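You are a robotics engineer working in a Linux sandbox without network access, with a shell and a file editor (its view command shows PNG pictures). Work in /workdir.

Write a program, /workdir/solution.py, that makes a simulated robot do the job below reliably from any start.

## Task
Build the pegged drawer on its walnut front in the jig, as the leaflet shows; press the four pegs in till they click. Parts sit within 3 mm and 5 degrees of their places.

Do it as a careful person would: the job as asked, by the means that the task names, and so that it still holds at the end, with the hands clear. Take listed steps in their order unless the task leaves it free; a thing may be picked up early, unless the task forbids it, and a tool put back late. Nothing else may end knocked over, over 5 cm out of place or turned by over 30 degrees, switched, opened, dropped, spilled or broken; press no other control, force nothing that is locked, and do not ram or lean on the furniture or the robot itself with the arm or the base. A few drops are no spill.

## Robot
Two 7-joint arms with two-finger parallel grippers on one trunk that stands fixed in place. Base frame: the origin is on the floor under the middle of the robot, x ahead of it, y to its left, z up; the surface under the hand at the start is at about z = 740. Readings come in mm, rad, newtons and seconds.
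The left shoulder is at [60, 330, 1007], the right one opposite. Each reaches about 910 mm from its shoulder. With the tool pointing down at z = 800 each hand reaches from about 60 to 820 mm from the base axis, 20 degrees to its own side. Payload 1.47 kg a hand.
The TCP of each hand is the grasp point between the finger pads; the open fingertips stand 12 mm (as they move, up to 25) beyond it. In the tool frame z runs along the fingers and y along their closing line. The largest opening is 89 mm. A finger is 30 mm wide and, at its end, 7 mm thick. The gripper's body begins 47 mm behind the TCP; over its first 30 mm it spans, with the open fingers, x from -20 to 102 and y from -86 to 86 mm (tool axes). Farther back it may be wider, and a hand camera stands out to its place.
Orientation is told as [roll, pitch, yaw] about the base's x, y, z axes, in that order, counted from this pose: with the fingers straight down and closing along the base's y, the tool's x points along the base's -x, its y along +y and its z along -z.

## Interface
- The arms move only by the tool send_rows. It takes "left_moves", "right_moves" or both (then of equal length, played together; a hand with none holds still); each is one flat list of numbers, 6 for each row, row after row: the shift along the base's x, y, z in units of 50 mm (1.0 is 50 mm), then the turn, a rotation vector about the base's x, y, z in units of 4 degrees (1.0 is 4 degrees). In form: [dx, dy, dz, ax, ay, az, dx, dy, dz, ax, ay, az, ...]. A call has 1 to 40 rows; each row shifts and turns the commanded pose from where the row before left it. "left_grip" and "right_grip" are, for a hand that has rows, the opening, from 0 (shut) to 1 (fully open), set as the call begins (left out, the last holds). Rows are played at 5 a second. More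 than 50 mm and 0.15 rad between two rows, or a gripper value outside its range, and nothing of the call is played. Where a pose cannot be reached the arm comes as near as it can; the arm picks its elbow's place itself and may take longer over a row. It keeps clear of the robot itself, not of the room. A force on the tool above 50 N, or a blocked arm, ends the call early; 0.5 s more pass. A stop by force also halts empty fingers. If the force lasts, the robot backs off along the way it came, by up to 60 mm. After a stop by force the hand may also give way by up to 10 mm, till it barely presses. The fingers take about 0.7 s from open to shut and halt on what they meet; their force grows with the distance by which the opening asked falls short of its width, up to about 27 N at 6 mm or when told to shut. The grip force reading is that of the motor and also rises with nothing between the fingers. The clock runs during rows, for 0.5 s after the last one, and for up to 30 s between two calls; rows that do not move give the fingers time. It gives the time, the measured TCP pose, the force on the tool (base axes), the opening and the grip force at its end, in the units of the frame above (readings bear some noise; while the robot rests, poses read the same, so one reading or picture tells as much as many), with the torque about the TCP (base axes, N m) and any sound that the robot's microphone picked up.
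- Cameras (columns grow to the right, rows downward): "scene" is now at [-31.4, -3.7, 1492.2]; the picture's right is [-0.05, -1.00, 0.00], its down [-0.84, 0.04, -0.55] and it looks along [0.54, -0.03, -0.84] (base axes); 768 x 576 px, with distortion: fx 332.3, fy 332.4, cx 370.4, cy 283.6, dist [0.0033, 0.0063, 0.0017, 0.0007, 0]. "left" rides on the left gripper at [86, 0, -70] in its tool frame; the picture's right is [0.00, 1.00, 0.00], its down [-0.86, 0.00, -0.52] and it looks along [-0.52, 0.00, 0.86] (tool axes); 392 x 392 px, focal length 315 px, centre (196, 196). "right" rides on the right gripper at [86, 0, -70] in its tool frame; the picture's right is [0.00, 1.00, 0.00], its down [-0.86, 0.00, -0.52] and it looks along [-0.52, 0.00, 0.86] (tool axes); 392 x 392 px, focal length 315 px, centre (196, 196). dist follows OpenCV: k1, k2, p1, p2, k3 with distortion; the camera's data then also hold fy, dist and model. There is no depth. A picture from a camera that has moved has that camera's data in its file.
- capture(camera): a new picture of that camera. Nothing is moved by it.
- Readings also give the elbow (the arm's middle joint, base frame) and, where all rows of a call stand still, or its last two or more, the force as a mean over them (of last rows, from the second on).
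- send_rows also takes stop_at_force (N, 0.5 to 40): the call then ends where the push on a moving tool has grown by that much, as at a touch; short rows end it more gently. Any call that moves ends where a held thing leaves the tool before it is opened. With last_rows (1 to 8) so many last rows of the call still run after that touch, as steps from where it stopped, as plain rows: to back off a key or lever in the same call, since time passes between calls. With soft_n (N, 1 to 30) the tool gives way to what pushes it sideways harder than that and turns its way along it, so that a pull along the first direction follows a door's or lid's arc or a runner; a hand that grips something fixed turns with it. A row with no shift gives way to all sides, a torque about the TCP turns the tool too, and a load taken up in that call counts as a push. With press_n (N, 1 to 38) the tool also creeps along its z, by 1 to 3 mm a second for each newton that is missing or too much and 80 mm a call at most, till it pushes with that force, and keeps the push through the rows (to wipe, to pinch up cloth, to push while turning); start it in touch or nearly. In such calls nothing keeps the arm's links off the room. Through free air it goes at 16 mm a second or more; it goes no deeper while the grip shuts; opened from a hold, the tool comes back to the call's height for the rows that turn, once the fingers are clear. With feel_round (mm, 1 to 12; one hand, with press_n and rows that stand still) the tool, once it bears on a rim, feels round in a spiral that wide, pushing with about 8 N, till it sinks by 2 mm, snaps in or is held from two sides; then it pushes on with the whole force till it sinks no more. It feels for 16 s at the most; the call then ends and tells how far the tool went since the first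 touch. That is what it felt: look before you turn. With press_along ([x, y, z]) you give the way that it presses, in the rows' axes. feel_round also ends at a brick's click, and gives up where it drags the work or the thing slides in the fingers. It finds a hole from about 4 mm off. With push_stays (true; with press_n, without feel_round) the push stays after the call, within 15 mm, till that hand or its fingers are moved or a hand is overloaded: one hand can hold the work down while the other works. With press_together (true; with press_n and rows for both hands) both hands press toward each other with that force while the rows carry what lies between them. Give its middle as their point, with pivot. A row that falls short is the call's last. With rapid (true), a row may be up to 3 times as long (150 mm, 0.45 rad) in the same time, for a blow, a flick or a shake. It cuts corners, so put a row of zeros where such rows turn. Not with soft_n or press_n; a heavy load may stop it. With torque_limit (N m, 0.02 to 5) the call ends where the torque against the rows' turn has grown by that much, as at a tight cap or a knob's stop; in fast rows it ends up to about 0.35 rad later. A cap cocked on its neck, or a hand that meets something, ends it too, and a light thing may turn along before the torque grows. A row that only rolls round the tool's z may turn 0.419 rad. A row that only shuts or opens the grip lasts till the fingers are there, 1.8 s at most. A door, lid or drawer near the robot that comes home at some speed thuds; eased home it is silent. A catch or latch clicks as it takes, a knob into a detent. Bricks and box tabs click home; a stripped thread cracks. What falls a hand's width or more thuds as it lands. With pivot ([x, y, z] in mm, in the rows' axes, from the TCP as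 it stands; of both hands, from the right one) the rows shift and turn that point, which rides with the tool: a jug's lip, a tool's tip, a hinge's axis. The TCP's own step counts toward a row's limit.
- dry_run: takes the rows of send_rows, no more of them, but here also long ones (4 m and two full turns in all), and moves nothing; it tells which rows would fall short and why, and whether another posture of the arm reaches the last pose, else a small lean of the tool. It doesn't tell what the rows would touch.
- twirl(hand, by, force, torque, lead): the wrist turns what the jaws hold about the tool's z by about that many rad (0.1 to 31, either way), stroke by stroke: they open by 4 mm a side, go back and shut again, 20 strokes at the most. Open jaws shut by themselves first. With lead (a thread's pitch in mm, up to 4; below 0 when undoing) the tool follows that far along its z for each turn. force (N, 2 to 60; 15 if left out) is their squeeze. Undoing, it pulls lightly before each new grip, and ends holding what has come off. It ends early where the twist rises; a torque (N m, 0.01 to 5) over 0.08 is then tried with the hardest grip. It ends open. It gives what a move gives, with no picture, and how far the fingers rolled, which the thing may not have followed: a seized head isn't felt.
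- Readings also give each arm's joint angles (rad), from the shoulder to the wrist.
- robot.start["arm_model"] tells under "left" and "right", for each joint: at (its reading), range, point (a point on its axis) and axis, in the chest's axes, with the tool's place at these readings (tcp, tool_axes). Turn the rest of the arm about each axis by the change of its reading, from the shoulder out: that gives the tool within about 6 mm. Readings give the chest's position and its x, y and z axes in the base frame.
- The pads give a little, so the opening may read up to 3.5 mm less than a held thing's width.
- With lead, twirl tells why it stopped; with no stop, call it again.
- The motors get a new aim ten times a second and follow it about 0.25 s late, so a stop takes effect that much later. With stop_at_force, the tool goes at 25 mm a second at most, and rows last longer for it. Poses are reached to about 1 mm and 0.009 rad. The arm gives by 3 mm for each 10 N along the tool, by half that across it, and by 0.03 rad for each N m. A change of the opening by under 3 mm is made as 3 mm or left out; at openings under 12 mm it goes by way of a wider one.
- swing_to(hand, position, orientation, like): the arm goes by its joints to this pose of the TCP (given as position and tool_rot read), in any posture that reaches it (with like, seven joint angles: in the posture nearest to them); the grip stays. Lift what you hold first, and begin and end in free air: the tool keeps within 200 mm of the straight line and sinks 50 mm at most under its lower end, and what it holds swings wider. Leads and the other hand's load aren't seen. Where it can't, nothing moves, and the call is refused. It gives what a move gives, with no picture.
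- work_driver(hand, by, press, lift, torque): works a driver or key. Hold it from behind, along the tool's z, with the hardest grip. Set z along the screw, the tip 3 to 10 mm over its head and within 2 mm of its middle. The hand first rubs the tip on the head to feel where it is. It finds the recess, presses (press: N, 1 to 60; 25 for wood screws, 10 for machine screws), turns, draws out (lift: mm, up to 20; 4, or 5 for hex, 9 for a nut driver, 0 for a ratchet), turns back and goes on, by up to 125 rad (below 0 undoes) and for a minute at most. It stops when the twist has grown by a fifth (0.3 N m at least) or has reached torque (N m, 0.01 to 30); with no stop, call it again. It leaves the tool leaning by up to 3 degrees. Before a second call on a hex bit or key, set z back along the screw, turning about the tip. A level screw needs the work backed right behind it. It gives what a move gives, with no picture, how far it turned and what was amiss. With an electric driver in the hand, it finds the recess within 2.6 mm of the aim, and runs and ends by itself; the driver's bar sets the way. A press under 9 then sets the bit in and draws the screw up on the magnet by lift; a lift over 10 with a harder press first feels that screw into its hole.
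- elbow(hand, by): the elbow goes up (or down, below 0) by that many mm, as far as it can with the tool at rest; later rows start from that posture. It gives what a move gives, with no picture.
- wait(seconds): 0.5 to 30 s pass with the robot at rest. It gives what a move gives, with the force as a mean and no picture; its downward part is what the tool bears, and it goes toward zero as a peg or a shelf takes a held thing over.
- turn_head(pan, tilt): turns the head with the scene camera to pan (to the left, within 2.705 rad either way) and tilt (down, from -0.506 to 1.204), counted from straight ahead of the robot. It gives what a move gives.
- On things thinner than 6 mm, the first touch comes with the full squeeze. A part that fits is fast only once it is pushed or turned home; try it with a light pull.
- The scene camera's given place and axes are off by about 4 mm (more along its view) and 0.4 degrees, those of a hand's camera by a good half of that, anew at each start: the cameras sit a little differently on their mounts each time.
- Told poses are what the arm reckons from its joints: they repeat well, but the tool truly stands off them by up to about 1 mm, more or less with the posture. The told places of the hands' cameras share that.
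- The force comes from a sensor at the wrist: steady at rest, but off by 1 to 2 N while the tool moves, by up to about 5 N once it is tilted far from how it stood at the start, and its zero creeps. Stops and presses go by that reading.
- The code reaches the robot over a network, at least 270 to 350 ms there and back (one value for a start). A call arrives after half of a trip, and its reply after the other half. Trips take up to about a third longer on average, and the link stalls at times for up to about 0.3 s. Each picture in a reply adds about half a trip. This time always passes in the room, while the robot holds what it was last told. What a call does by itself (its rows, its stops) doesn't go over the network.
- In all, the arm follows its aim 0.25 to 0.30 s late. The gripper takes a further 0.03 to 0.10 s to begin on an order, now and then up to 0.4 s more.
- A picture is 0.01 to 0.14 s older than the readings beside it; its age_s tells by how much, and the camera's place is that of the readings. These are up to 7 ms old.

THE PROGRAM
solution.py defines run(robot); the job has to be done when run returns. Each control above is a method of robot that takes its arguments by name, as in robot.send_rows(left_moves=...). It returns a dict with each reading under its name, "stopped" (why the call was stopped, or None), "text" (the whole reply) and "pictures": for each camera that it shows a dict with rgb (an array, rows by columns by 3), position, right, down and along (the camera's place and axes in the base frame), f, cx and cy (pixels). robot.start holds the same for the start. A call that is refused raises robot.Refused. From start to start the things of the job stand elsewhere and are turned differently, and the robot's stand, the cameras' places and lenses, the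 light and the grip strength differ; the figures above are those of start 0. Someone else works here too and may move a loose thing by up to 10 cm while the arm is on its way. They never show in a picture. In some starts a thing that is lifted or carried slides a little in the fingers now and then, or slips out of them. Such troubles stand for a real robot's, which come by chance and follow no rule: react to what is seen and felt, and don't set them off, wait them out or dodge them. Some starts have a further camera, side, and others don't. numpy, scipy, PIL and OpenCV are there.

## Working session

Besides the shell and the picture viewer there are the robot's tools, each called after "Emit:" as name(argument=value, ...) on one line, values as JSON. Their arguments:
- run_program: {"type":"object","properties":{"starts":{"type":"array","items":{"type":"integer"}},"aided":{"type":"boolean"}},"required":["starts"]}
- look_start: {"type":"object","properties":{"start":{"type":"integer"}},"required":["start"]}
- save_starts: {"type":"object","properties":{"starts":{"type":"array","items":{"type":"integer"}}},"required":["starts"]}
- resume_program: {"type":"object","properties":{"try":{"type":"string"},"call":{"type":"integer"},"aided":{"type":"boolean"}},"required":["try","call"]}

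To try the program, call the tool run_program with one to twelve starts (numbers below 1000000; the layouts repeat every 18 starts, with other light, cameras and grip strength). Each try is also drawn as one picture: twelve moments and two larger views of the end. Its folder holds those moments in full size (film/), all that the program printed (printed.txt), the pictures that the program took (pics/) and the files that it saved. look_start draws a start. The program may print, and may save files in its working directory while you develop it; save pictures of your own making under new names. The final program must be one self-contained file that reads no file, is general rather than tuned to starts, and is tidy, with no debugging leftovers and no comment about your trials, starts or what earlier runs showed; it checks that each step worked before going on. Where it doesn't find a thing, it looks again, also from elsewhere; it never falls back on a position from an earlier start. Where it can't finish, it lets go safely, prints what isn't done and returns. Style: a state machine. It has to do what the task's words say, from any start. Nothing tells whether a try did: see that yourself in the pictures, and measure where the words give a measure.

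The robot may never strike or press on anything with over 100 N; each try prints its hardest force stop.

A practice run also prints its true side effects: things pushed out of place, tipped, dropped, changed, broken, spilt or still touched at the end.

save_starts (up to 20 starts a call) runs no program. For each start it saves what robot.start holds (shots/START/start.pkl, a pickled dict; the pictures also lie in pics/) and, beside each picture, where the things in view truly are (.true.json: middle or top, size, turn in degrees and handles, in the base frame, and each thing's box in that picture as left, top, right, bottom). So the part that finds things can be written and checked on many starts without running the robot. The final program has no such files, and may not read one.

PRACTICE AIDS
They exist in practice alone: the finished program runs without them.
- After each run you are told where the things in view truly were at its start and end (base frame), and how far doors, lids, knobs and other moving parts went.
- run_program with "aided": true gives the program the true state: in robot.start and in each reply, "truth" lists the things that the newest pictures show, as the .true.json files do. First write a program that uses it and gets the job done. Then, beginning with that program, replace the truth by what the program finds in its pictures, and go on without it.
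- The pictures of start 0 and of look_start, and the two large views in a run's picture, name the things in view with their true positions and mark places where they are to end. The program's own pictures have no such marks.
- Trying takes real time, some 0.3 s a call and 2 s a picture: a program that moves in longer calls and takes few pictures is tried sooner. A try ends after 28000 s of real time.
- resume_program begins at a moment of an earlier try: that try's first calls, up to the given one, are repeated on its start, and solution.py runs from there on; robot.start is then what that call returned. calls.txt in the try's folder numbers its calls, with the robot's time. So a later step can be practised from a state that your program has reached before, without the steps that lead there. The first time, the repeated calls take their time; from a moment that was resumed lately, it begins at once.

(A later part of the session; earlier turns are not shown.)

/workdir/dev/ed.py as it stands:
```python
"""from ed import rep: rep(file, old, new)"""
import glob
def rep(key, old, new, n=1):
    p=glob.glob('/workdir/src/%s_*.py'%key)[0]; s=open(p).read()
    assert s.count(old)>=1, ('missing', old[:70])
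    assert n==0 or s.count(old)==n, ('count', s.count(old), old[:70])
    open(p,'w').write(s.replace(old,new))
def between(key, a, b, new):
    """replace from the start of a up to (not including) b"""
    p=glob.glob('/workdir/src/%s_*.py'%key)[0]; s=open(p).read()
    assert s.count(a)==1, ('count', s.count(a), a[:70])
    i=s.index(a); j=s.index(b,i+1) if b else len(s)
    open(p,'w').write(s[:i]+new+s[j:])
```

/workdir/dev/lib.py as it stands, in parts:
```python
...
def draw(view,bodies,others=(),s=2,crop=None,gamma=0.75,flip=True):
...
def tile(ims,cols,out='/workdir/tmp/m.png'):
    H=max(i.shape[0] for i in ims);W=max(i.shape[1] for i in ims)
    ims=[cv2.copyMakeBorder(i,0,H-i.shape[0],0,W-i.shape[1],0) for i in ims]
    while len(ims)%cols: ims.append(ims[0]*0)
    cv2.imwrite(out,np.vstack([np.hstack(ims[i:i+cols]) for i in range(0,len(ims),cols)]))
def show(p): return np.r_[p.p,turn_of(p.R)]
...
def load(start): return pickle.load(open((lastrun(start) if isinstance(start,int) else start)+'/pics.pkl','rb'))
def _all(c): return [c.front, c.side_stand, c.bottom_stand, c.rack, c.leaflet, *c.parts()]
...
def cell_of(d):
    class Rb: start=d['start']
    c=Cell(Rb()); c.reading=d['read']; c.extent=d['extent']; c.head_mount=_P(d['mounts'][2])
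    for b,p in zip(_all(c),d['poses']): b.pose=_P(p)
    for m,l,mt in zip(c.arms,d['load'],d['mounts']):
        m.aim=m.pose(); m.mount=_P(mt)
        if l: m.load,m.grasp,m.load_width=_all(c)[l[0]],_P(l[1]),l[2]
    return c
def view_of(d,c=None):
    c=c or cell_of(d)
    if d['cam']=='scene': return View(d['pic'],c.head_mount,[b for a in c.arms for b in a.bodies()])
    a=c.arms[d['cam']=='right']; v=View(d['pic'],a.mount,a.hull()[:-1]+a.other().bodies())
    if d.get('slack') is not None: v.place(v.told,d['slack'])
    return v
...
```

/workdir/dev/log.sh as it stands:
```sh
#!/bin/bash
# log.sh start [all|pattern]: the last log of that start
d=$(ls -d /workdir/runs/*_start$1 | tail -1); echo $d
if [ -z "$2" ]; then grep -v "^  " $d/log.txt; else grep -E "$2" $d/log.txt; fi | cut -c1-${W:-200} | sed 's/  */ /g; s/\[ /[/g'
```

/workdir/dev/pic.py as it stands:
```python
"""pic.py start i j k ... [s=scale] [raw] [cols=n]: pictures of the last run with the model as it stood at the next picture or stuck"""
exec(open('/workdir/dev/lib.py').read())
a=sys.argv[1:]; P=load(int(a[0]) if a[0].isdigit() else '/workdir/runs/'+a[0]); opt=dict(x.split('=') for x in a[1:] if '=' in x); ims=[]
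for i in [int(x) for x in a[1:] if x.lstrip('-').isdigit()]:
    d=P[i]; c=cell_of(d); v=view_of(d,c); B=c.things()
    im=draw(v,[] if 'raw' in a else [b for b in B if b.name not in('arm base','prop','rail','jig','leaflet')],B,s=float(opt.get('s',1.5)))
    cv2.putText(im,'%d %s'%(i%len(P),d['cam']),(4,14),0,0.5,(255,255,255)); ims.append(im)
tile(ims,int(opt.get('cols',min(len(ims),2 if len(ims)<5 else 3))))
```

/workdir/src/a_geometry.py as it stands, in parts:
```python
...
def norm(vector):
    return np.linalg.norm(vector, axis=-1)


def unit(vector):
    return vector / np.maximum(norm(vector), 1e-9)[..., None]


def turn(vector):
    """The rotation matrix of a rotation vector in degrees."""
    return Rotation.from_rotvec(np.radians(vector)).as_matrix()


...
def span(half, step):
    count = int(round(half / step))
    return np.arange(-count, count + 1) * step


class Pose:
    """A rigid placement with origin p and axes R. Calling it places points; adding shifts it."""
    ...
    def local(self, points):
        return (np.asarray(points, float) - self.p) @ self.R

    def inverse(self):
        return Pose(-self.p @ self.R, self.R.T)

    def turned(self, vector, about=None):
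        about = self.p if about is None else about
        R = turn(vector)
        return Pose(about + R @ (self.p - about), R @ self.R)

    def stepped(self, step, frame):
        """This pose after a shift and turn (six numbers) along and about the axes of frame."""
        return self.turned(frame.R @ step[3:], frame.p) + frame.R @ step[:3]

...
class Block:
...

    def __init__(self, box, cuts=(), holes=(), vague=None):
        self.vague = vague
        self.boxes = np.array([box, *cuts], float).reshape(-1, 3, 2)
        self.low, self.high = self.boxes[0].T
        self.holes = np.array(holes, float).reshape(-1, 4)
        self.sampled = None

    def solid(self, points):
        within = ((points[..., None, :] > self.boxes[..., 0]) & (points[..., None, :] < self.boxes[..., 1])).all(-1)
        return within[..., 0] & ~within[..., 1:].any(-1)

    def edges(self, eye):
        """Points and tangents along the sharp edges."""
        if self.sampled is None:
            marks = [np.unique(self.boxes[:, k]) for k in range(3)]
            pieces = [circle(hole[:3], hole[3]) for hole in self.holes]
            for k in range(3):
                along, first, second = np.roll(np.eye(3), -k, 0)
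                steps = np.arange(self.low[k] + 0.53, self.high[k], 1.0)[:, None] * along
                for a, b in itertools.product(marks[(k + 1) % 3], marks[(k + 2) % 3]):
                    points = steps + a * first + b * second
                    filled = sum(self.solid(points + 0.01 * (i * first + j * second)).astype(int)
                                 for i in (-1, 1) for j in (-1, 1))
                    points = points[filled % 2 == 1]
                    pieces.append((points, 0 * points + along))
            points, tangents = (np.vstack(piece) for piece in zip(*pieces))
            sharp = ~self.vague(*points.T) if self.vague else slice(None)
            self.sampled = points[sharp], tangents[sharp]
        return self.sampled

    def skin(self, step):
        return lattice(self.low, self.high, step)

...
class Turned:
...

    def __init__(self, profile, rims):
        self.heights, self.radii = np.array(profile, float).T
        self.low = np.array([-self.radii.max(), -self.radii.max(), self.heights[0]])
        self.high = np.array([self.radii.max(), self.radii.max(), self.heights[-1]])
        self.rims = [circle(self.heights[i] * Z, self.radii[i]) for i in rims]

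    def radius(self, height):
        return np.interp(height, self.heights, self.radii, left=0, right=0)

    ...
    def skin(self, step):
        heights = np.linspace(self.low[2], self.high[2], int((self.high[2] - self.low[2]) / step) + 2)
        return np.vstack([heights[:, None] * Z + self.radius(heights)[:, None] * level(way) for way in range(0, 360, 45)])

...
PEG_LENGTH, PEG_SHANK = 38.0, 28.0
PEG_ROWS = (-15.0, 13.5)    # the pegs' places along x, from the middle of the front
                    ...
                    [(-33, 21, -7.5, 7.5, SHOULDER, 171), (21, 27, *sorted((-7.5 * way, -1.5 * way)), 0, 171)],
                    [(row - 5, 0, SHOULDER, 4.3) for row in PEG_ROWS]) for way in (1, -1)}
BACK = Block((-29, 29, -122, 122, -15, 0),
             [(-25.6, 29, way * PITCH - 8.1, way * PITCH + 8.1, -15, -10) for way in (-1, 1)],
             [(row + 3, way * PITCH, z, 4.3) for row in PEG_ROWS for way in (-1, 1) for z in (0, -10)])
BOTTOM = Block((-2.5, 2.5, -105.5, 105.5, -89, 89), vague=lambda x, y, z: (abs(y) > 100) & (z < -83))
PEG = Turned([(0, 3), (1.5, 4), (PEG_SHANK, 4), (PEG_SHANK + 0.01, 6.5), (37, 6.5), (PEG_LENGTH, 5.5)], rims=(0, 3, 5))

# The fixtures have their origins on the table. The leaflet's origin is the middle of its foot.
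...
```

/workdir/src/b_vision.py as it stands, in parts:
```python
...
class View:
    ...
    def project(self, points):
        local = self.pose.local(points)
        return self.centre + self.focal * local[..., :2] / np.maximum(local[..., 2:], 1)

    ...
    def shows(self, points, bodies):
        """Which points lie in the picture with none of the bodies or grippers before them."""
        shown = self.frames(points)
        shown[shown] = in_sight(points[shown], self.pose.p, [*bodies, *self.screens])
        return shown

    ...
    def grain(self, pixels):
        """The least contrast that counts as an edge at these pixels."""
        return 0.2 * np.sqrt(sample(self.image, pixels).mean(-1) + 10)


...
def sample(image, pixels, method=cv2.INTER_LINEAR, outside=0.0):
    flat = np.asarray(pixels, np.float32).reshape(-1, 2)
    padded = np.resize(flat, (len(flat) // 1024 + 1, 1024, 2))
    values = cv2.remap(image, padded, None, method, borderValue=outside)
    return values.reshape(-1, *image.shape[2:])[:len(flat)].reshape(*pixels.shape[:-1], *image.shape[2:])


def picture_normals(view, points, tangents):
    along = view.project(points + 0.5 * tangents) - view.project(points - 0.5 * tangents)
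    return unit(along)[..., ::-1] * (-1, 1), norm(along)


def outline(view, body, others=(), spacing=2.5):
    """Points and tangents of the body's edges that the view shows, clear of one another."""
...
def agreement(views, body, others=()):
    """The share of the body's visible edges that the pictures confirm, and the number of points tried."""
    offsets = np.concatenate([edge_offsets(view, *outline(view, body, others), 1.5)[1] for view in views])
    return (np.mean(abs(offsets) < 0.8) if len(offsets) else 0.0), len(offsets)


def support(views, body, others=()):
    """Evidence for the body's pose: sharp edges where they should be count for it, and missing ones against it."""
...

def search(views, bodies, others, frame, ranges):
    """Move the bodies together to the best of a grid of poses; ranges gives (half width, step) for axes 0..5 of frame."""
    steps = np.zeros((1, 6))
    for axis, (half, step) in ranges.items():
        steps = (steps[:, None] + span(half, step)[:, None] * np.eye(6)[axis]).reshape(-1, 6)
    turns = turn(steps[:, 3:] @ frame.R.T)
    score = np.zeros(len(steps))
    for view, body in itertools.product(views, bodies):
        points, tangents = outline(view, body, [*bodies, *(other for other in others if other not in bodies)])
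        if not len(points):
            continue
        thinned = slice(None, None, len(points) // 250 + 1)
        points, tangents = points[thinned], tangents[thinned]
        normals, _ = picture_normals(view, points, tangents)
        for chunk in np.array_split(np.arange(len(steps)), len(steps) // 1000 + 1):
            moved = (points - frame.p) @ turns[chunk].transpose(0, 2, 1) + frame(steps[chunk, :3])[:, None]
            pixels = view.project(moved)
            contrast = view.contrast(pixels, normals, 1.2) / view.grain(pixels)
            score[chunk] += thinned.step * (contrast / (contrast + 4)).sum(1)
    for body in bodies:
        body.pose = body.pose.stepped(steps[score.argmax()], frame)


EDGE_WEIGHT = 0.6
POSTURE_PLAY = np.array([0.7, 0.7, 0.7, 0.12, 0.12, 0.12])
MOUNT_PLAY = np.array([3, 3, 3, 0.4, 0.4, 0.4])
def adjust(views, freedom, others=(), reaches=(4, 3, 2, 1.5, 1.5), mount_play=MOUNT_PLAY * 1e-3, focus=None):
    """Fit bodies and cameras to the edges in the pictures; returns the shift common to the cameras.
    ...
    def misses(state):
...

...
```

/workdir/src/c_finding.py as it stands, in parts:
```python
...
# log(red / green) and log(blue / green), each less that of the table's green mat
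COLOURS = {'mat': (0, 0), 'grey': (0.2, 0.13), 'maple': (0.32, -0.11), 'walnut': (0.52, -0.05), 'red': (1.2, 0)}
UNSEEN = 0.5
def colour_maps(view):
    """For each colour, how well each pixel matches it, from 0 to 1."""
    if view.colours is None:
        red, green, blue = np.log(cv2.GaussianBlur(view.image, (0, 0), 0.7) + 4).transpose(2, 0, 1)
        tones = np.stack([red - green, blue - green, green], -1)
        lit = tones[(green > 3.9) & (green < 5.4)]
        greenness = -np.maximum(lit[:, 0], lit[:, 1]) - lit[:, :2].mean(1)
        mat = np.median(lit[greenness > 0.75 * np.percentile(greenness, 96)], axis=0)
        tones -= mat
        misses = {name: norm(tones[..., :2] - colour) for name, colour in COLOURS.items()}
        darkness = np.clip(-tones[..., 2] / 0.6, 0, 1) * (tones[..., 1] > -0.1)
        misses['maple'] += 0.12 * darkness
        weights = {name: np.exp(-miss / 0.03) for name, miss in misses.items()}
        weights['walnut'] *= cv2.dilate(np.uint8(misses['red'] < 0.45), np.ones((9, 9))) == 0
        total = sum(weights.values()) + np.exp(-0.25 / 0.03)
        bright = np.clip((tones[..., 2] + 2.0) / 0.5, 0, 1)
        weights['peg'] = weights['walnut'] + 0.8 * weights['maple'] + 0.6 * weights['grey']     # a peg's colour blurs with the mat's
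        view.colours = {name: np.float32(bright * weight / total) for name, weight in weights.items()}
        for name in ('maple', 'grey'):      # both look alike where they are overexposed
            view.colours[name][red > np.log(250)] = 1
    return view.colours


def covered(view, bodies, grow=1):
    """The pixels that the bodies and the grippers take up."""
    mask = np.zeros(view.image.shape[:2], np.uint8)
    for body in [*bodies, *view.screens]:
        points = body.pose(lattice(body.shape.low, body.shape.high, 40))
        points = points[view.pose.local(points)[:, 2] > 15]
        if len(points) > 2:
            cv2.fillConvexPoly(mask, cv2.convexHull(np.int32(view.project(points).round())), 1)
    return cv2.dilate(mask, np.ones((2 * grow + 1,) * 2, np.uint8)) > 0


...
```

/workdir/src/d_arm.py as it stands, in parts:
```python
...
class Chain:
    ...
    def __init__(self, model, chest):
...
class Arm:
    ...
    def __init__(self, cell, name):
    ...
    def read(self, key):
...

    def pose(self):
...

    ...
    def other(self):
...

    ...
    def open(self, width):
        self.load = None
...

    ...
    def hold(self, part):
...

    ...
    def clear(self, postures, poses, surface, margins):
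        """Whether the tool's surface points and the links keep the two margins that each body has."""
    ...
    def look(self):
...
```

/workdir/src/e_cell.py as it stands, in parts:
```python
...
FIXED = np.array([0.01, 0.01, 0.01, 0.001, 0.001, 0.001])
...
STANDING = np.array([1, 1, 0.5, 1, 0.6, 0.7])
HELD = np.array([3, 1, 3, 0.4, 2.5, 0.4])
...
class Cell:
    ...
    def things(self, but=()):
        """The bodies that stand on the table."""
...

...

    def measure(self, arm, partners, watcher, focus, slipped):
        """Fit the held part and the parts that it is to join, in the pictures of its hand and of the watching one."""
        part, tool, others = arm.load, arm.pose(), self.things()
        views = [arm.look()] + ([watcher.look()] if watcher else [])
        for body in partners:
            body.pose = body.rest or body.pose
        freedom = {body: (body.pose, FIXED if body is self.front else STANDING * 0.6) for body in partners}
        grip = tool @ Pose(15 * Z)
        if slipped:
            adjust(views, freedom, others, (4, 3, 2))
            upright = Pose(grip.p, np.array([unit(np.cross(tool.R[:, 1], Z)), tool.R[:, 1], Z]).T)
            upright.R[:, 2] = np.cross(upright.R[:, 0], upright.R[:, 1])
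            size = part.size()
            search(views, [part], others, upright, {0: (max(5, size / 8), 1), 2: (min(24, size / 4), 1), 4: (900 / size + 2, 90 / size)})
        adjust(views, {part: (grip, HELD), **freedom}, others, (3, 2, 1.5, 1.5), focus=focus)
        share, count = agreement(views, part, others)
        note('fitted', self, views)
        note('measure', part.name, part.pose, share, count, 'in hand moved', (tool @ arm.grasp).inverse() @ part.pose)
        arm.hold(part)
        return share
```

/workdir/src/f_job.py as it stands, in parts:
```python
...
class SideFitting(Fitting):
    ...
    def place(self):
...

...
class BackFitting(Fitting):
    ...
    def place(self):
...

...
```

```bash
cd /workdir && cat >> dev/lib.py <<'E'
def cmap(v):
    m=colour_maps(v); pal={'mat':(0,120,0),'grey':(200,200,200),'maple':(0,220,255),'walnut':(0,60,190),'red':(255,0,255)}
    return np.uint8(sum(m[k][...,None]*np.array(c) for k,c in pal.items()).clip(0,255))
def pairs(P,kind=None):
    """indices (holder, watcher) of the in-hand measurements, with a flag for the first of a part"""
    out=[]; last=None
    for i,d in enumerate(P):
        if d['cam']=='scene': continue
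        l=d['load'][d['cam']=='right']
        if l and (kind is None or kind(l[0])):
            w=i+1 if i+1<len(P) and P[i+1]['cam']!=d['cam'] and abs(P[i+1]['read']['clock']-d['read']['clock'])<0.01 else None
            out.append((i,w,l[0]!=last)); last=l[0]
    return out
E
cat > tmp/t_pc.py <<'E'
exec(open('/workdir/dev/lib.py').read())
ims=[]
for s in (0,1,2,4,6,7,8,9,11,14):
    P=load('/workdir/runs/032_start%d'%s); i,w,_=[p for p in pairs(P,lambda k:k>=9) if p[2]][2]
    col=[]
    for k in (i,w):
        d=P[k]; c=cell_of(d); v=view_of(d,c); a=[m for m in c.arms if m.load][0]; p=(a.pose()@a.grasp)((0,0,19))
        q=tuple(map(float,v.project(p)))
        for im in (np.uint8(255*(v.image[:,:,::-1]/255)**0.7),cmap(v)):
            col.append(cv2.resize(cv2.getRectSubPix(im,(100,100),q),(150,150)))
    ims.append(np.vstack(col))
tile(ims,10)
E
python3 tmp/t_pc.py
```

```text
Traceback (most recent call last):
  File "/workdir/tmp/t_pc.py", line 7, in <module>
    d=P[k]; c=cell_of(d); v=view_of(d,c); a=[m for m in c.arms if m.load][0]; p=(a.pose()@a.grasp)((0,0,19))
      ~^^^
TypeError: list indices must be integers or slices, not NoneType
```

View /workdir/tmp/m.png

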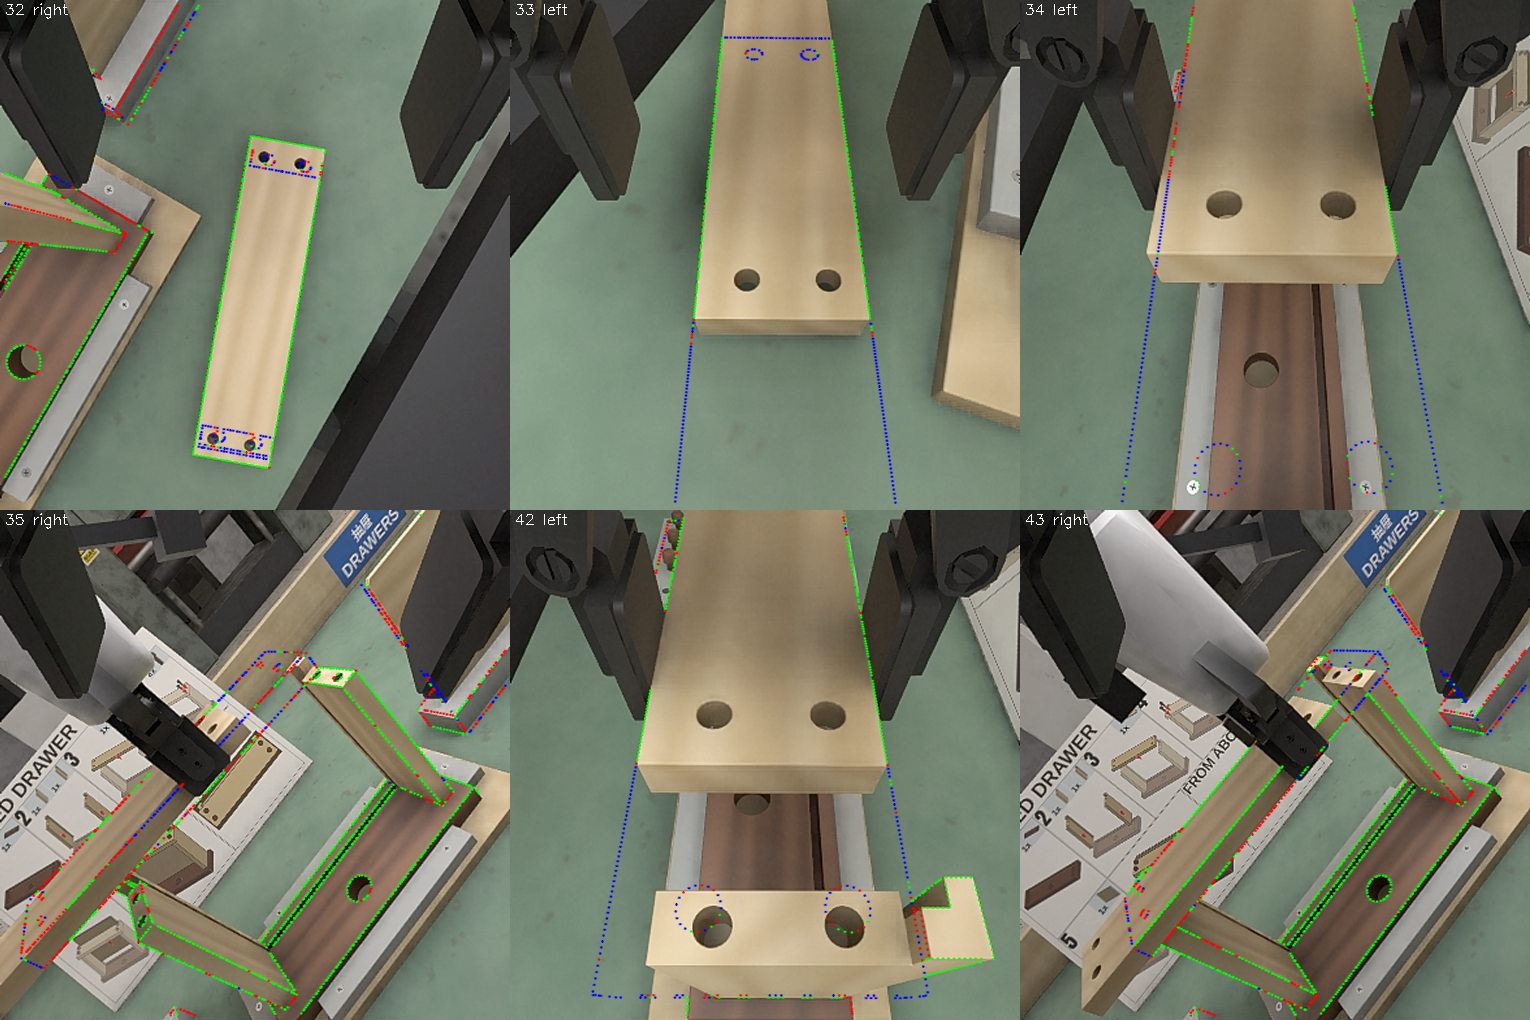

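```bash
cd /workdir && grep -H "no watcher" runs/032_*/log.txt; sed -i 's/for k in (i,w):/for k in (i,w or i):/' tmp/t_pc.py && python3 tmp/t_pc.py
```

```text
runs/032_start1/log.txt:no watcher the left hand cannot get a view
runs/032_start1/log.txt:no watcher the left hand cannot get a view
runs/032_start14/log.txt:no watcher the left hand cannot get a view
runs/032_start14/log.txt:no watcher the left hand cannot get a view
runs/032_start14/log.txt:no watcher the left hand has no clear way
```

View /workdir/tmp/m.png

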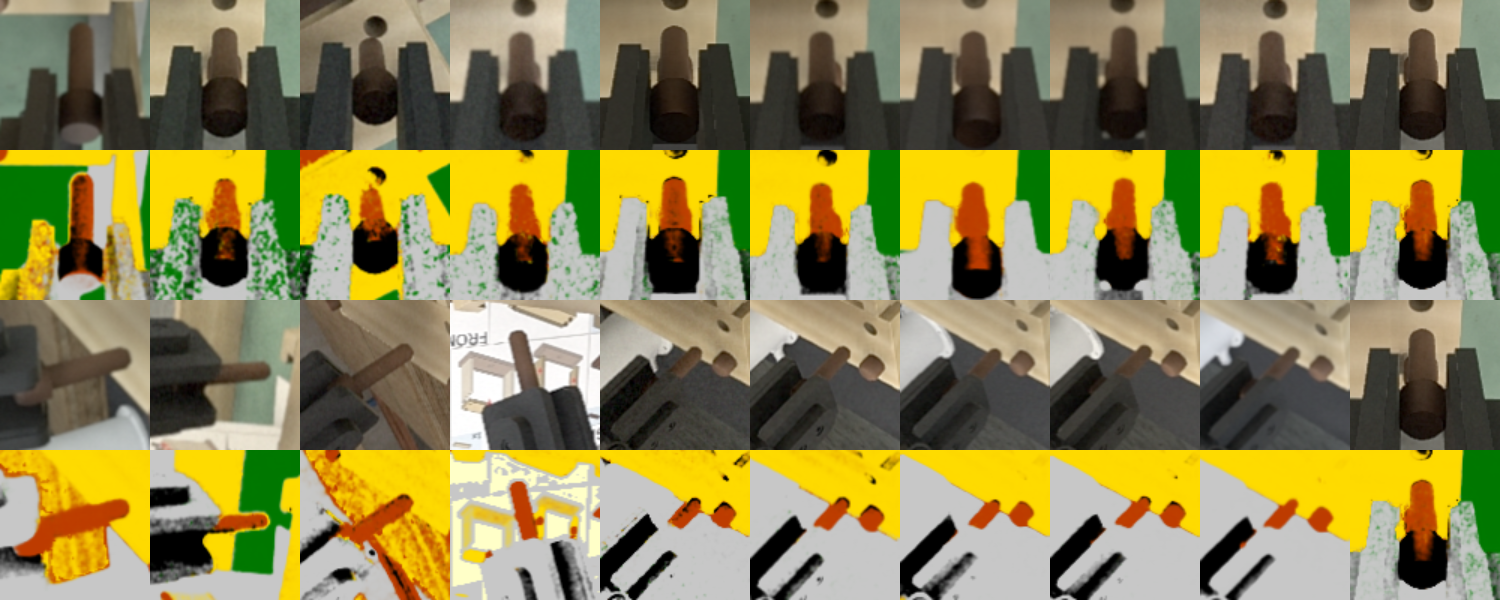

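```bash
cd /workdir && cat > tmp/t_tone.py <<'E'
exec(open('/workdir/dev/lib.py').read())
def tones(view):
    red, green, blue = np.log(cv2.GaussianBlur(view.image, (0, 0), 0.7) + 4).transpose(2, 0, 1)
    t = np.stack([red - green, blue - green, green], -1)
    lit = t[(green > 3.9) & (green < 5.4)]
    greenness = -np.maximum(lit[:, 0], lit[:, 1]) - lit[:, :2].mean(1)
    mat = np.median(lit[greenness > 0.75 * np.percentile(greenness, 96)], axis=0)
    return t-mat,mat
for s in (0,1,2,4,7,8):
    P=load('/workdir/runs/032_start%d'%s)
    for i,w,_ in [p for p in pairs(P,lambda k:k>=9) if p[2]][:2]:
        o=[]
        for k in (i,w):
            if k is None: continue
            d=P[k]; c=cell_of(d); v=view_of(d,c); a=[m for m in c.arms if m.load][0]; t,mat=tones(v)
            e=a.load.pose.local(v.pose.p); e=unit(e*(1,1,0))
            pts=[(0,0,38),6.5*e+(0,0,33),4*e+(0,0,14),4*e+(0,0,5)] if k==i else [4*e+(0,0,14),4*e+(0,0,5)]
            o.append(str(mat)+' '.join(str(sample(np.float32(t),v.project(a.load.pose(p))[None])[0]) for p in pts))
        print(s,' || '.join(o).replace('  ',' ').replace('[ ','['))
E
python3 tmp/t_tone.py
```

```text
0 [-0.22 -0.2  4.65][0.68 -0.16 -2.2 ] [0.53 -0.14 -1.37] [0.56 -0.17 -0.94] [0.55 -0.19 -0.98] || [-0.26 -0.17 4.67][0.56 -0.19 -0.83] [0.57 -0.2 -0.94]
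0 [-0.23 -0.2  4.6 ][0.42 0.06 -0.92] [0.59 -0.16 -1.02] [0.57 -0.16 -0.76] [0.57 -0.2 -0.73] || [-0.25 -0.17 4.6 ][0.58 -0.2 -0.86] [0.61 -0.22 -0.85]
1 [-0.21 -0.21 5.01][0.57 -0.08 -2.41] [0.51 -0.18 -1.79] [0.51 -0.22 -1.1 ] [0.55 -0.19 -1.17] || [-0.19 -0.24 4.91][0.48 -0.16 -1.39] [0.56 -0.1 -1.32]
1 [-0.18 -0.23 4.65][0.53 0.12 -2.74] [0.54 -0.08 -1.44] [0.56 -0.13 -0.99] [0.55 -0.16 -1.01] || [-0.23 -0.22 4.68][0.57 -0.08 -0.98] [0.56 -0.18 -0.88]
2 [-0.24 -0.13 4.73][0.53 0.07 -1.35] [0.55 -0.16 -0.92] [0.56 -0.15 -0.94] [0.5 -0.19 -1.01] || [-0.2 -0.19 4.63][0.58 -0.14 -0.82] [0.57 -0.13 -0.82]
2 [-0.24 -0.14 4.56][0.37 0.03 -3.01] [0.53 -0.17 -1.46] [0.54 -0.12 -0.78] [0.63 -0.21 -0.95] || [-0.18 -0.18 4.53][0.54 -0.11 -0.54] [0.57 -0.16 -0.59]
4 [-0.24 -0.1  4.83][0.8 -0.18 -2.76] [0.57 -0.12 -1.63] [0.59 -0.19 -0.95] [0.41 -0.14 -0.4 ] || [-0.22 -0.12 5. ][0.54 -0.14 -0.76] [0.56 -0.18 -0.71]
4 [-0.25 -0.1  4.83][0.44 -0.04 -1.54] [0.53 -0.06 -1.56] [0.54 -0.12 -1.24] [0.51 -0.17 -1.16] || [-0.22 -0.12 4.89][0.53 -0.06 -0.7 ] [0.55 -0.1 -0.75]
7 [-0.2 -0.2  4.75][0.72 -0.21 -2.5 ] [0.55 -0.2 -1.52] [0.57 -0.25 -1.09] [0.54 -0.2 -1.03] || [-0.21 -0.2  4.88][0.59 -0.2 -0.96] [0.58 -0.2 -0.98]
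7 [-0.2 -0.2  4.72][0.54 -0.03 -1.69] [0.51 -0.15 -1.62] [0.56 -0.18 -1.25] [0.54 -0.23 -1.2 ] || [-0.2 -0.2  4.71][0.56 -0.13 -0.79] [0.58 -0.16 -0.93]
8 [-0.19 -0.19 4.78][0.33 0.1 -0.99] [0.56 -0.18 -2. ] [0.58 -0.23 -1.49] [0.55 -0.23 -1.42] || [-0.22 -0.19 4.69][0.57 -0.16 -0.83] [0.59 -0.2 -0.89]
8 [-0.19 -0.18 4.76][0.27 0.12 -0.85] [0.54 -0.16 -1.7 ] [0.55 -0.23 -1.31] [0.51 -0.16 -1.17] || [-0.21 -0.19 4.55][0.6 -0.14 -0.94] [0.58 -0.21 -0.94]
```

```bash
cd /workdir && python3 - <<'E'
import sys; sys.path.insert(0,'/workdir/dev')
from ed import *
rep('a','''    def __init__(self, box, cuts=(), holes=(), vague=None):
        self.vague = vague
''','''    def __init__(self, box, cuts=(), holes=(), vague=None, colour=None):
        self.vague, self.colour = vague, colour
''')
rep('a','''    def __init__(self, profile, rims):
''','''    def __init__(self, profile, rims, colour):
        self.colour = colour
''')
rep('a','''    def edges(self, eye):
        """Points and tangents along the rims''','''    def solid(self, points):
        return norm(points[..., :2]) < self.radius(points[..., 2])

    def edges(self, eye):
        """Points and tangents along the rims''')
rep('a','''for row in PEG_ROWS]) for way in (1, -1)}''','''for row in PEG_ROWS], colour='maple') for way in (1, -1)}''')
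rep('a','''for way in (-1, 1) for z in (0, -10)])''','''for way in (-1, 1) for z in (0, -10)], colour='maple')''')
rep('a','''(z < -83))''','''(z < -83), colour='maple')''')
rep('a','''(PEG_LENGTH, 5.5)], rims=(0, 3, 5))''','''(PEG_LENGTH, 5.5)],
             rims=(0, 3, 5), colour='walnut')''')
rep('c',"'walnut': (0.52, -0.05)","'walnut': (0.55, -0.11)")
between('c','''        weights['walnut'] *= cv2''','''        weights['peg'] =''','''        bright = np.clip((tones[..., 2] + 2.3) / 0.6, 0, 1)
        weights['walnut'] *= cv2.dilate(np.uint8((misses['red'] < 0.4) & (red > 4.2)), np.ones((9, 9))) == 0
        total = sum(weights.values()) + np.exp(-0.25 / 0.03)
''')
rep('c','''def covered(view''','''def likeness(view, colour):
    """For each pixel, from 1 where it has the colour to -1 where it has another; 0 where that is not clear."""
    maps = colour_maps(view)
    return np.clip(2 * maps[colour] - sum(maps[name] for name in COLOURS), -1, 1)


def patches(view, body, others=()):
    """Points spread over the faces of the body that the view shows, a little in from its outline."""
    shape = body.shape
    surface, middle = shape.skin(body.size() / 22), (shape.low + shape.high) / 2
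    inner = middle + (surface - middle) * (1 - 3.5 / (shape.high - shape.low))
    shown = view.shows(body.pose(surface), [body, *(other for other in others if other is not body)])
    return body.pose(inner[shown & shape.solid(inner)])


def colouring(views, body, others=()):
    """The shares of the body's visible faces that have its colour in the pictures, and that have another one."""
    found = np.concatenate([sample(likeness(view, body.shape.colour), view.project(patches(view, body, others))) for view in views])
    return (np.mean(found > 0.3), np.mean(found < -0.3)) if len(found) else (0.0, 0.0)


def covered(view''')
between('b','def search(views','EDGE_WEIGHT =','''def search(views, bodies, others, frame, ranges, doubt=np.zeros(6)):
    """Move the bodies together to the best of a grid of poses, by their edges and colours.

    ranges gives (half width, step) for some of the six axes of frame; doubt is what a unit of each costs, as a share of the score.
    """
    steps = np.zeros((1, 6))
    for axis, (half, step) in ranges.items():
        steps = (steps[:, None] + span(half, step)[:, None] * np.eye(6)[axis]).reshape(-1, 6)
    turns = turn(steps[:, 3:] @ frame.R.T)
    score, scenery = np.zeros(len(steps)), [*bodies, *(other for other in others if other not in bodies)]
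    for view, body in itertools.product(views, bodies):
        points, tangents = outline(view, body, scenery)
        if not len(points):
            continue
        weight, thinned = len(points), slice(None, None, len(points) // 250 + 1)
        normals, _ = picture_normals(view, points[thinned], tangents[thinned])
        inner = patches(view, body, scenery) if body.shape.colour else points[:0]
        points = np.vstack([points[thinned], inner[::len(inner) // 150 + 1]])
        tint = likeness(view, body.shape.colour) if len(inner) else None
        for chunk in np.array_split(np.arange(len(steps)), len(steps) // 1000 + 1):
            moved = (points - frame.p) @ turns[chunk].transpose(0, 2, 1) + frame(steps[chunk, :3])[:, None]
            on_edges, on_faces = np.split(view.project(moved), [len(normals)], axis=1)
            contrast = view.contrast(on_edges, normals, 1.2) / view.grain(on_edges)
            score[chunk] += weight * (contrast / (contrast + 4)).mean(1)
            if len(inner):
                score[chunk] += weight * COLOUR_WEIGHT * sample(tint, on_faces).mean(1)
    best = steps[(score - score.max() * (abs(steps) @ doubt)).argmax()]
    for body in bodies:
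        body.pose = body.pose.stepped(best, frame)


''')
rep('b','EDGE_WEIGHT = 0.6\n','COLOUR_WEIGHT, EDGE_WEIGHT = 0.4, 0.6\n')
between('e','    def measure(self','~~~' and None,'''    def measure(self, arm, partners, watcher, focus, slipped):
        """Fit the held part and the parts that it is to join, in the pictures of its hand and of the watching one."""
        part, tool, others = arm.load, arm.pose(), self.things()
        views = [arm.look()] + ([watcher.look()] if watcher else [])
        for body in partners:
            body.pose = body.rest or body.pose
        freedom = {body: (body.pose, FIXED if body is self.front else STANDING * 0.6) for body in partners}
        grip = tool @ Pose(15 * Z)
        if slipped:
            adjust(views, freedom, others, (4, 3, 2))
            upright = Pose(grip.p, np.array([unit(np.cross(tool.R[:, 1], Z)), tool.R[:, 1], Z]).T)
            upright.R[:, 2] = np.cross(upright.R[:, 0], upright.R[:, 1])
            size = part.size()
            search(views, [part], others, upright, {0: (max(5, size / 16), 1), 2: (min(24, size / 4), 1), 4: (600 / size + 3, 90 / size)},
                   np.array([0.006, 0, 0.002, 0, 0.003, 0]))
        adjust(views, {part: (grip, HELD), **freedom}, others, (3, 2, 1.5, 1.5), focus=focus)
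        share, count = agreement(views, part, others)
        note('fitted', self, views)
        note('measure', part.name, part.pose, share, count, 'in hand moved', (tool @ arm.grasp).inverse() @ part.pose, *colouring(views, part, others))
        arm.hold(part)
        return share
''')
E
cat > tmp/t_meas.py <<'E'
"""replay first in-hand measurements, with made-up slides"""
exec(open('/workdir/dev/lib.py').read())
import time
last={}
def note(*a):
    if a[0]=='measure': last['m']=a
def replay(P,i,w,step=None,slipped=True):
    d=P[i]; c=cell_of(d); a=c.arms[d['cam']=='right']; part=a.load
    vs=[view_of(P[k],c) for k in (i,w) if k is not None]
    for v in vs: v.place(v.told)
    tool=a.pose(); prior=tool@a.grasp
    if step is not None: prior=prior.turned(tool.R[:,1]*step[2],tool(15*Z))+unit(np.cross(tool.R[:,1],Z))*step[0]+Z*step[1]
    part.pose=prior; a.grasp=tool.inverse()@prior
    a.look=lambda:vs[0]; o=a.other(); o.look=lambda:vs[-1]
    k=_all(c).index(part)
    partners=[c.front]+([] if k in(5,6) else [*c.sides.values()])+([c.back] if k>7 else [])
    key=np.zeros(3) if k!=8 else np.array([0,o.way*105.5,-89])
    sh=c.measure(a,partners,o if w is not None else None,prior(key),slipped)
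    return part.pose,sh,last['m'],c,vs
if __name__=='__main__':
  kind={'peg':lambda k:k>=9,'side':lambda k:k in(5,6),'back':lambda k:k==7,'bottom':lambda k:k==8}[sys.argv[1]]
  rng=np.random.default_rng(0)
  for s in sys.argv[2:]:
    P=load('/workdir/runs/032_start'+s)
    for i,w,first in pairs(P,kind):
        if not first: continue
        t=time.time(); ref,sh,m,_,_=replay(P,i,w); t=time.time()-t; errs=[]
        for _ in range(4):
            st=np.array([rng.normal(0,1.5),rng.uniform(2,8),rng.normal(0,3 if sys.argv[1]=='peg' else 1)])
            p=replay(P,i,w,st)[0]; errs.append(norm(p.p-ref.p))
        print(s,i,'W' if w else '-','moved',show(m[6]),'share %.2f col %.2f %.2f'%(sh,m[7],m[8]),'errs',np.round(errs,1),'%.1fs'%t,flush=True)
E
(python3 tmp/t_meas.py peg 0 1 2 4 6 > tmp/p1.txt 2>&1 &  python3 tmp/t_meas.py peg 7 8 9 11 14 > tmp/p2.txt 2>&1; wait); cat tmp/p1.txt tmp/p2.txt | sed 's/  */ /g'
```

```text
0 48 W moved [-1.77 0.11 0.98 -0.19 1.68 0. ] share 0.63 col 0.72 0.18 errs [0. 0.1 0.1 0.2] 2.2s
0 58 W moved [ 0.99 0.61 1.12 2.18 -1.43 -0. ] share 0.69 col 0.73 0.15 errs [0.2 0.1 0.4 0.1] 2.2s
0 68 W moved [ 1.32 0.88 0.29 1.91 -0.31 -0. ] share 0.75 col 0.79 0.13 errs [0.4 0.4 0. 0.4] 2.5s
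0 80 W moved [ 0.76 0.24 -0.68 1.68 0.2 0.04] share 0.81 col 0.71 0.04 errs [0.1 0.2 0. 0.2] 1.5s
1 48 W moved [-0.47 0.37 1.13 0.01 1.61 -0. ] share 0.86 col 0.60 0.12 errs [0. 0. 0.1 0. ] 1.9s
1 58 W moved [ 1.16 0.14 0.75 -0.05 -0.01 0. ] share 0.69 col 0.76 0.08 errs [0. 0. 0.3 0. ] 1.6s
1 68 W moved [ 0.74 0.12 0.81 0.03 0.38 -0. ] share 0.67 col 0.67 0.08 errs [0. 0. 0. 0.] 2.4s
1 78 W moved [1.24 0.68 1.19 0.03 0.53 0. ] share 0.68 col 0.83 0.06 errs [0.2 0.1 0. 0. ] 1.7s
2 48 W moved [ 0.04 -0.08 -0.18 -0.05 -0.37 0. ] share 0.75 col 0.92 0.03 errs [0.1 0.1 0.1 0.1] 2.4s
2 58 W moved [ 0.24 -0.08 -0. -0.24 0.71 0. ] share 0.71 col 0.80 0.09 errs [0.1 0.1 0. 0.1] 1.5s
2 68 W moved [ 1.29 0.39 0.3 0.36 -0.58 0. ] share 0.83 col 0.87 0.04 errs [0.2 0.1 0.1 0.2] 3.2s
2 80 W moved [ 0.57 -0.11 1.45 0.48 0.03 0.02] share 0.81 col 0.72 0.02 errs [0. 0. 0. 0.] 1.8s
4 48 W moved [-0.65 0.18 0.84 -0.05 0.43 -0. ] share 0.65 col 0.75 0.07 errs [0.1 0. 0.2 0.2] 1.9s
4 58 W moved [ 0.28 0.31 1.27 -2.21 1.3 -0. ] share 0.84 col 0.84 0.07 errs [0.1 0. 0. 0.1] 2.1s
4 68 W moved [-0.49 0.95 0.78 0.09 0.42 -0. ] share 0.74 col 0.80 0.06 errs [0.1 0.1 0.2 0.2] 2.3s
4 80 W moved [ 0.26 0.8 -0.73 3.22 -0.22 -0.01] share 0.86 col 0.76 0.11 errs [0.1 0.1 0. 0.1] 2.0s
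6 48 W moved [ 0.04 0.24 1.21 0.2 -0.23 0. ] share 0.79 col 0.91 0.08 errs [0.4 0.5 0.6 0.5] 2.4s
6 58 W moved [-0.93 -0.1 0.94 -0.04 0.3 0. ] share 0.79 col 0.83 0.03 errs [0. 0. 0. 1.1] 1.7s
6 68 W moved [-0.17 0.17 -0.13 -0.27 -0.32 -0.01] share 0.68 col 0.72 0.15 errs [0. 0. 0. 0.1] 1.6s
7 48 W moved [-2.19 0.8 0.11 -0.11 2.52 0. ] share 0.65 col 0.73 0.13 errs [0. 0. 0.2 0.1] 2.2s
7 58 W moved [ 0.8 0.89 0.33 -0.25 -0.2 0. ] share 0.75 col 0.83 0.05 errs [0.5 0. 0.2 0.5] 2.3s
7 68 W moved [-0.52 1. 0.94 0.07 0.13 -0. ] share 0.75 col 0.74 0.13 errs [0.1 0.1 0.2 0.1] 3.2s
7 80 W moved [-0.72 0.66 -0.57 0.74 -0.54 -0.04] share 0.81 col 0.79 0.08 errs [0. 0. 0. 0.] 2.5s
8 48 W moved [-0.05 0.81 -2.32 3.61 -0.22 -0.02] share 0.68 col 0.76 0.10 errs [1.2 1.6 0.1 1.6] 2.1s
8 58 W moved [-0.53 0.84 0.26 -0.16 -0.09 -0.01] share 0.77 col 0.81 0.08 errs [0.1 0.1 2. 0.1] 2.1s
8 68 W moved [-1.67 0.13 0.48 0.12 0.9 -0. ] share 0.60 col 0.78 0.15 errs [0.1 0.2 0.2 0.1] 2.9s
8 83 W moved [ 0.18 -2.59 -3.61 -0.52 0.19 0.01] share 0.75 col 0.85 0.09 errs [0.1 0.1 0.1 0.1] 1.5s
9 48 W moved [-1.01 0.46 0.22 -0.18 1.46 0.01] share 0.63 col 0.75 0.12 errs [0.1 0.1 0.1 0.8] 2.5s
9 60 W moved [ 0.38 -0.29 0.88 -1.05 -0.04 0. ] share 0.79 col 0.80 0.07 errs [0.1 0. 0. 0. ] 1.6s
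9 70 W moved [ 0.45 0.25 0.41 -0.07 1.13 0. ] share 0.63 col 0.75 0.14 errs [0.1 0.1 0.2 0.1] 2.0s
11 48 W moved [0.64 0.92 0.2 0.22 0.82 0. ] share 0.84 col 0.74 0.15 errs [0.1 0. 0. 0.1] 2.6s
11 58 W moved [ 1.17 1.94 -0.53 1.05 -0.28 -0. ] share 0.74 col 0.76 0.15 errs [0.2 0.2 0.2 0.3] 2.1s
11 68 W moved [-0.45 0.95 1.16 0.36 0. 0. ] share 0.66 col 0.76 0.14 errs [0. 0. 0. 0.] 2.5s
14 48 W moved [-0.55 -0.12 0.25 -0.24 1.03 0. ] share 0.76 col 0.73 0.02 errs [0. 0. 0. 0.] 1.9s
14 58 W moved [ 0.41 -0.27 1.05 -0.33 -0.58 -0. ] share 0.75 col 0.75 0.09 errs [0.3 0.2 0.2 0.3] 1.5s
14 68 - moved [-2.82 0.72 -3.34 -0.14 -0.56 -0.01] share 0.66 col 0.80 0.00 errs [2.1 0.3 0. 0.5] 1.1s
```

```bash
cd /workdir && (python3 tmp/t_meas.py side 0 1 6 13 14 > tmp/p1.txt 2>&1 &  (python3 tmp/t_meas.py back 1 2 4 6 9 13; python3 tmp/t_meas.py bottom 0 1 7 8) > tmp/p2.txt 2>&1; wait); cat tmp/p1.txt tmp/p2.txt | sed 's/  */ /g'
```

```text
0 13 W moved [-0.09 0.79 0.14 0.12 0.11 0.18] share 0.88 col 0.97 0.02 errs [0. 0. 0. 0.1] 2.5s
0 23 W moved [-1.36 0.7 0.99 -0.04 0.44 0.27] share 0.90 col 0.99 0.01 errs [2.9 0.2 0.1 2.9] 2.5s
1 13 W moved [-1.04 0.08 1.12 -0.35 0.19 -0.26] share 0.75 col 0.99 0.01 errs [0.1 6.6 0. 4.6] 3.1s
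1 23 W moved [ 0.92 -0.2 1.17 -0.27 0.32 0.09] share 0.89 col 0.99 0.01 errs [0.1 0. 0. 0. ] 2.2s
6 13 W moved [ 0.54 0.87 -4.01 0.03 -0.45 0.1 ] share 0.92 col 0.99 0.01 errs [0. 0. 0. 0.] 2.8s
6 23 W moved [-0.71 0.09 1.22 -0.13 0.4 0.34] share 0.90 col 0.99 0.01 errs [0. 0.1 0. 0. ] 2.3s
13 13 W moved [ 1.21 0.6 0.55 0.29 -0.42 0.06] share 0.93 col 0.98 0.02 errs [0. 0. 0. 0.1] 2.5s
13 23 W moved [-0.48 -0.31 -1.53 0.02 -0.03 0.04] share 0.84 col 0.98 0.01 errs [2.9 0. 2.9 2.9] 2.5s
14 13 W moved [-0.3 0.8 1.17 0.02 0.28 -0.23] share 0.86 col 1.00 0.00 errs [0. 0. 0. 0.] 2.2s
14 23 W moved [ 0.46 0.92 1.12 -0.14 0.23 0.39] share 0.80 col 0.99 0.01 errs [0.1 0. 0.5 0.1] 2.2s
1 34 W moved [ 0.4 -0.47 0.44 -0.21 -0.16 -0.12] share 0.88 col 0.99 0.01 errs [0. 0. 0. 0.] 5.2s
2 34 W moved [ 0.34 2.2 1.21 -0.03 -0.27 0.05] share 0.91 col 0.99 0.01 errs [0.2 0. 0. 2.3] 4.5s
4 34 W moved [ 0.28 -2.88 -6.91 0.48 0.15 0.11] share 0.84 col 0.97 0.01 errs [0.1 0. 0. 0.1] 4.1s
6 34 W moved [ 0.31 1.74 -2.84 -0.38 0.12 0.09] share 0.78 col 0.97 0.01 errs [0.3 0.1 0.2 0.2] 4.8s
9 34 W moved [ 0.17 2.25 0.6 -0.02 -0.36 0.09] share 0.62 col 0.98 0.01 errs [2.6 0.1 0.1 0.3] 4.9s
13 34 W moved [-0.04 1.15 1.11 0.11 0.19 -0.26] share 0.57 col 0.82 0.17 errs [0.7 1. 2.3 1.5] 4.9s
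0 90 W moved [ 0.33 0.08 1.79 -0.48 0.12 -0.23] share 0.74 col 0.91 0.08 errs [0.1 0. 0.2 0. ] 4.6s
1 88 W moved [ 0.35 -1.8 0.97 -0.25 -0.1 -0.04] share 0.85 col 0.92 0.06 errs [0.1 0.1 0.2 0.1] 4.4s
7 90 W moved [ 0.15 -2.66 1.17 -0.12 -0.18 -0.01] share 0.78 col 0.90 0.09 errs [0. 0.1 0. 0. ] 4.4s
8 93 W moved [ 0.75 -0.28 1.94 0.13 -0.12 0.05] share 0.87 col 0.99 0.00 errs [1.9 0.5 0.5 0.5] 3.6s
```

```bash
cd /workdir && python3 dev/pic.py 11 78 79 80 s=1.3 cols=3 && cp tmp/m.png tmp/m1.png && W=150 dev/log.sh 14 "pic |spot peg" | tail -14 | head -5
```

```text
 pic 77 left t=658
 pic 78 scene t=665
spot peg [473.45 170.21 740. 0. 0. 165. ] 0.77
 pic 79 left t=675
spot peg [470.95 172.71 740. 0. 0. -15. ] 0.86
```

View /workdir/tmp/m1.png

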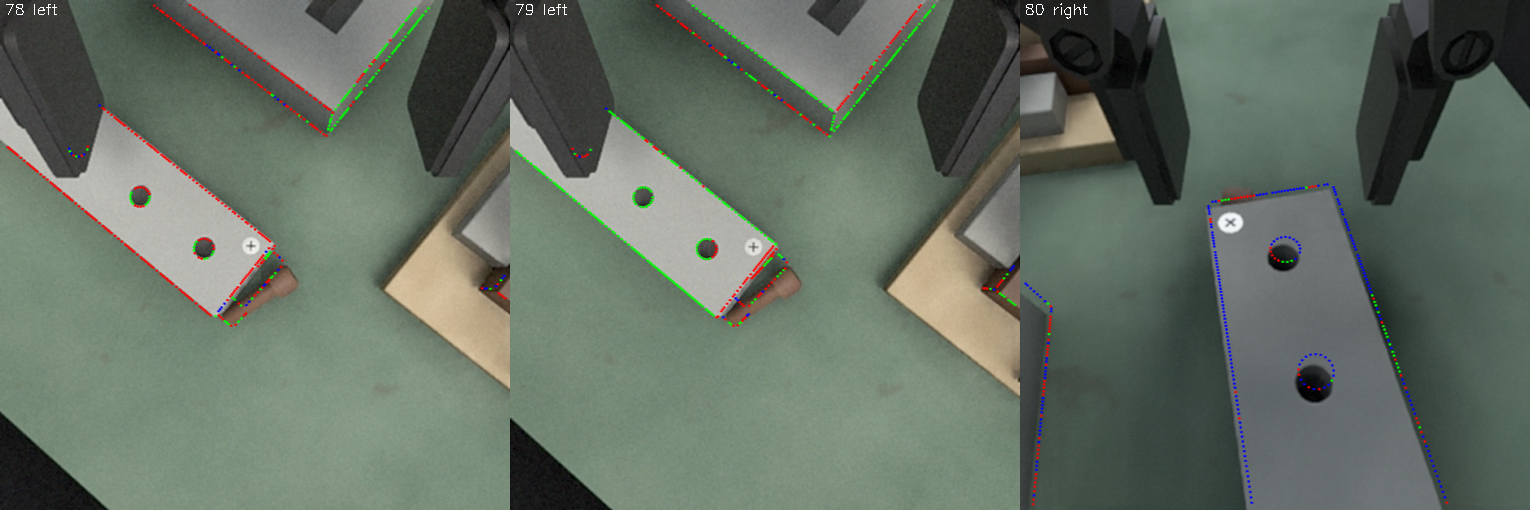

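```bash
cd /workdir && cat > tmp/t_m2.py <<'E'
import sys; sys.argv=['x']; __name__='lib'
exec(open('/workdir/tmp/t_meas.py').read())
rng=np.random.default_rng(1); ims=[]
for s,i in ((13,23),(1,13),(0,23)):
    P=load('/workdir/runs/032_start%d'%s); ref,sh,m,c,vs=replay(P,i,i+1); part=[a.load for a in c.arms if a.load][0]
    print(s,'ref share %.2f support %.0f'%(sh,support(vs,part,c.things()))); shown=False
    for _ in range(6):
        st=np.array([rng.normal(0,1.5),rng.uniform(2,8),rng.normal(0,1)])
        p,sh,m,c,vs=replay(P,i,i+1,st); part=[a.load for a in c.arms if a.load][0]
        print('  ',st,show(ref.inverse()@p),'%.2f %.0f'%(sh,support(vs,part,c.things())))
        if norm(p.p-ref.p)>2 and not shown: shown=True; ims+=[draw(v,[part],c.things(),s=1.3) for v in vs]
tile(ims,min(4,len(ims)))
E
python3 tmp/t_m2.py
```

```text
13 ref share 0.84 support 239
   [0.52 7.7  0.33] [ 0.01 -0.01  0.02 -0.    0.01 -0.  ] 0.86 250
   [-1.95  3.87  0.45] [ 0.7   0.47  2.79  0.04  0.22 -0.05] 0.85 248
   [-0.81  4.46  0.36] [ 0.75  0.65  2.64  0.05  0.27 -0.03] 0.88 262
   [0.44 6.52 0.55] [ 0.01 -0.    0.03 -0.    0.01  0.  ] 0.86 251
   [-1.1   6.73 -0.48] [ 0.03 -0.01 -0.03 -0.02 -0.23  0.1 ] 0.78 203
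   [ 0.9   2.8  -0.29] [ 0.02 -0.   -0.03 -0.02 -0.25  0.1 ] 0.78 203
1 ref share 0.75 support 169
   [-1.17  3.57  0.01] [-0.02  0.03  0.01  0.01  0.01 -0.01] 0.75 168
   [-0.41  4.91  1.01] [-0.01 -0.01  0.   -0.   -0.   -0.01] 0.75 169
   [-4.07  6.35 -0.17] [-0.01  0.03  0.02  0.01  0.   -0.02] 0.76 169
   [-0.63  2.96  0.22] [-0.01  0.05 -0.    0.02 -0.   -0.01] 0.75 166
   [ 3.18  5.74 -0.38] [ 0.    0.06  0.01  0.02 -0.01 -0.01] 0.75 164
   [3.06 7.5  0.66] [ 0.25 -0.07  6.66  0.32  0.4   0.16] 0.64 87
0 ref share 0.90 support 253
   [-0.77  4.76  0.17] [ 0.02  0.08 -0.03  0.   -0.01  0.02] 0.90 252
   [ 0.16  7.12 -0.68] [ 0.03  0.1  -0.04  0.01 -0.02  0.01] 0.89 249
   [-0.11  7.04 -0.1 ] [ 0.02  0.08 -0.02  0.   -0.01  0.02] 0.90 250
   [ 0.14  6.52 -0.51] [ 0.02  0.06 -0.02  0.   -0.01  0.01] 0.90 251
   [0.89 6.1  0.32] [-0.6  -0.79 -2.73 -0.08 -0.07  0.24] 0.84 219
   [-1.23  6.81 -0.5 ] [ 0.02  0.08 -0.02  0.   -0.01  0.02] 0.90 250
```

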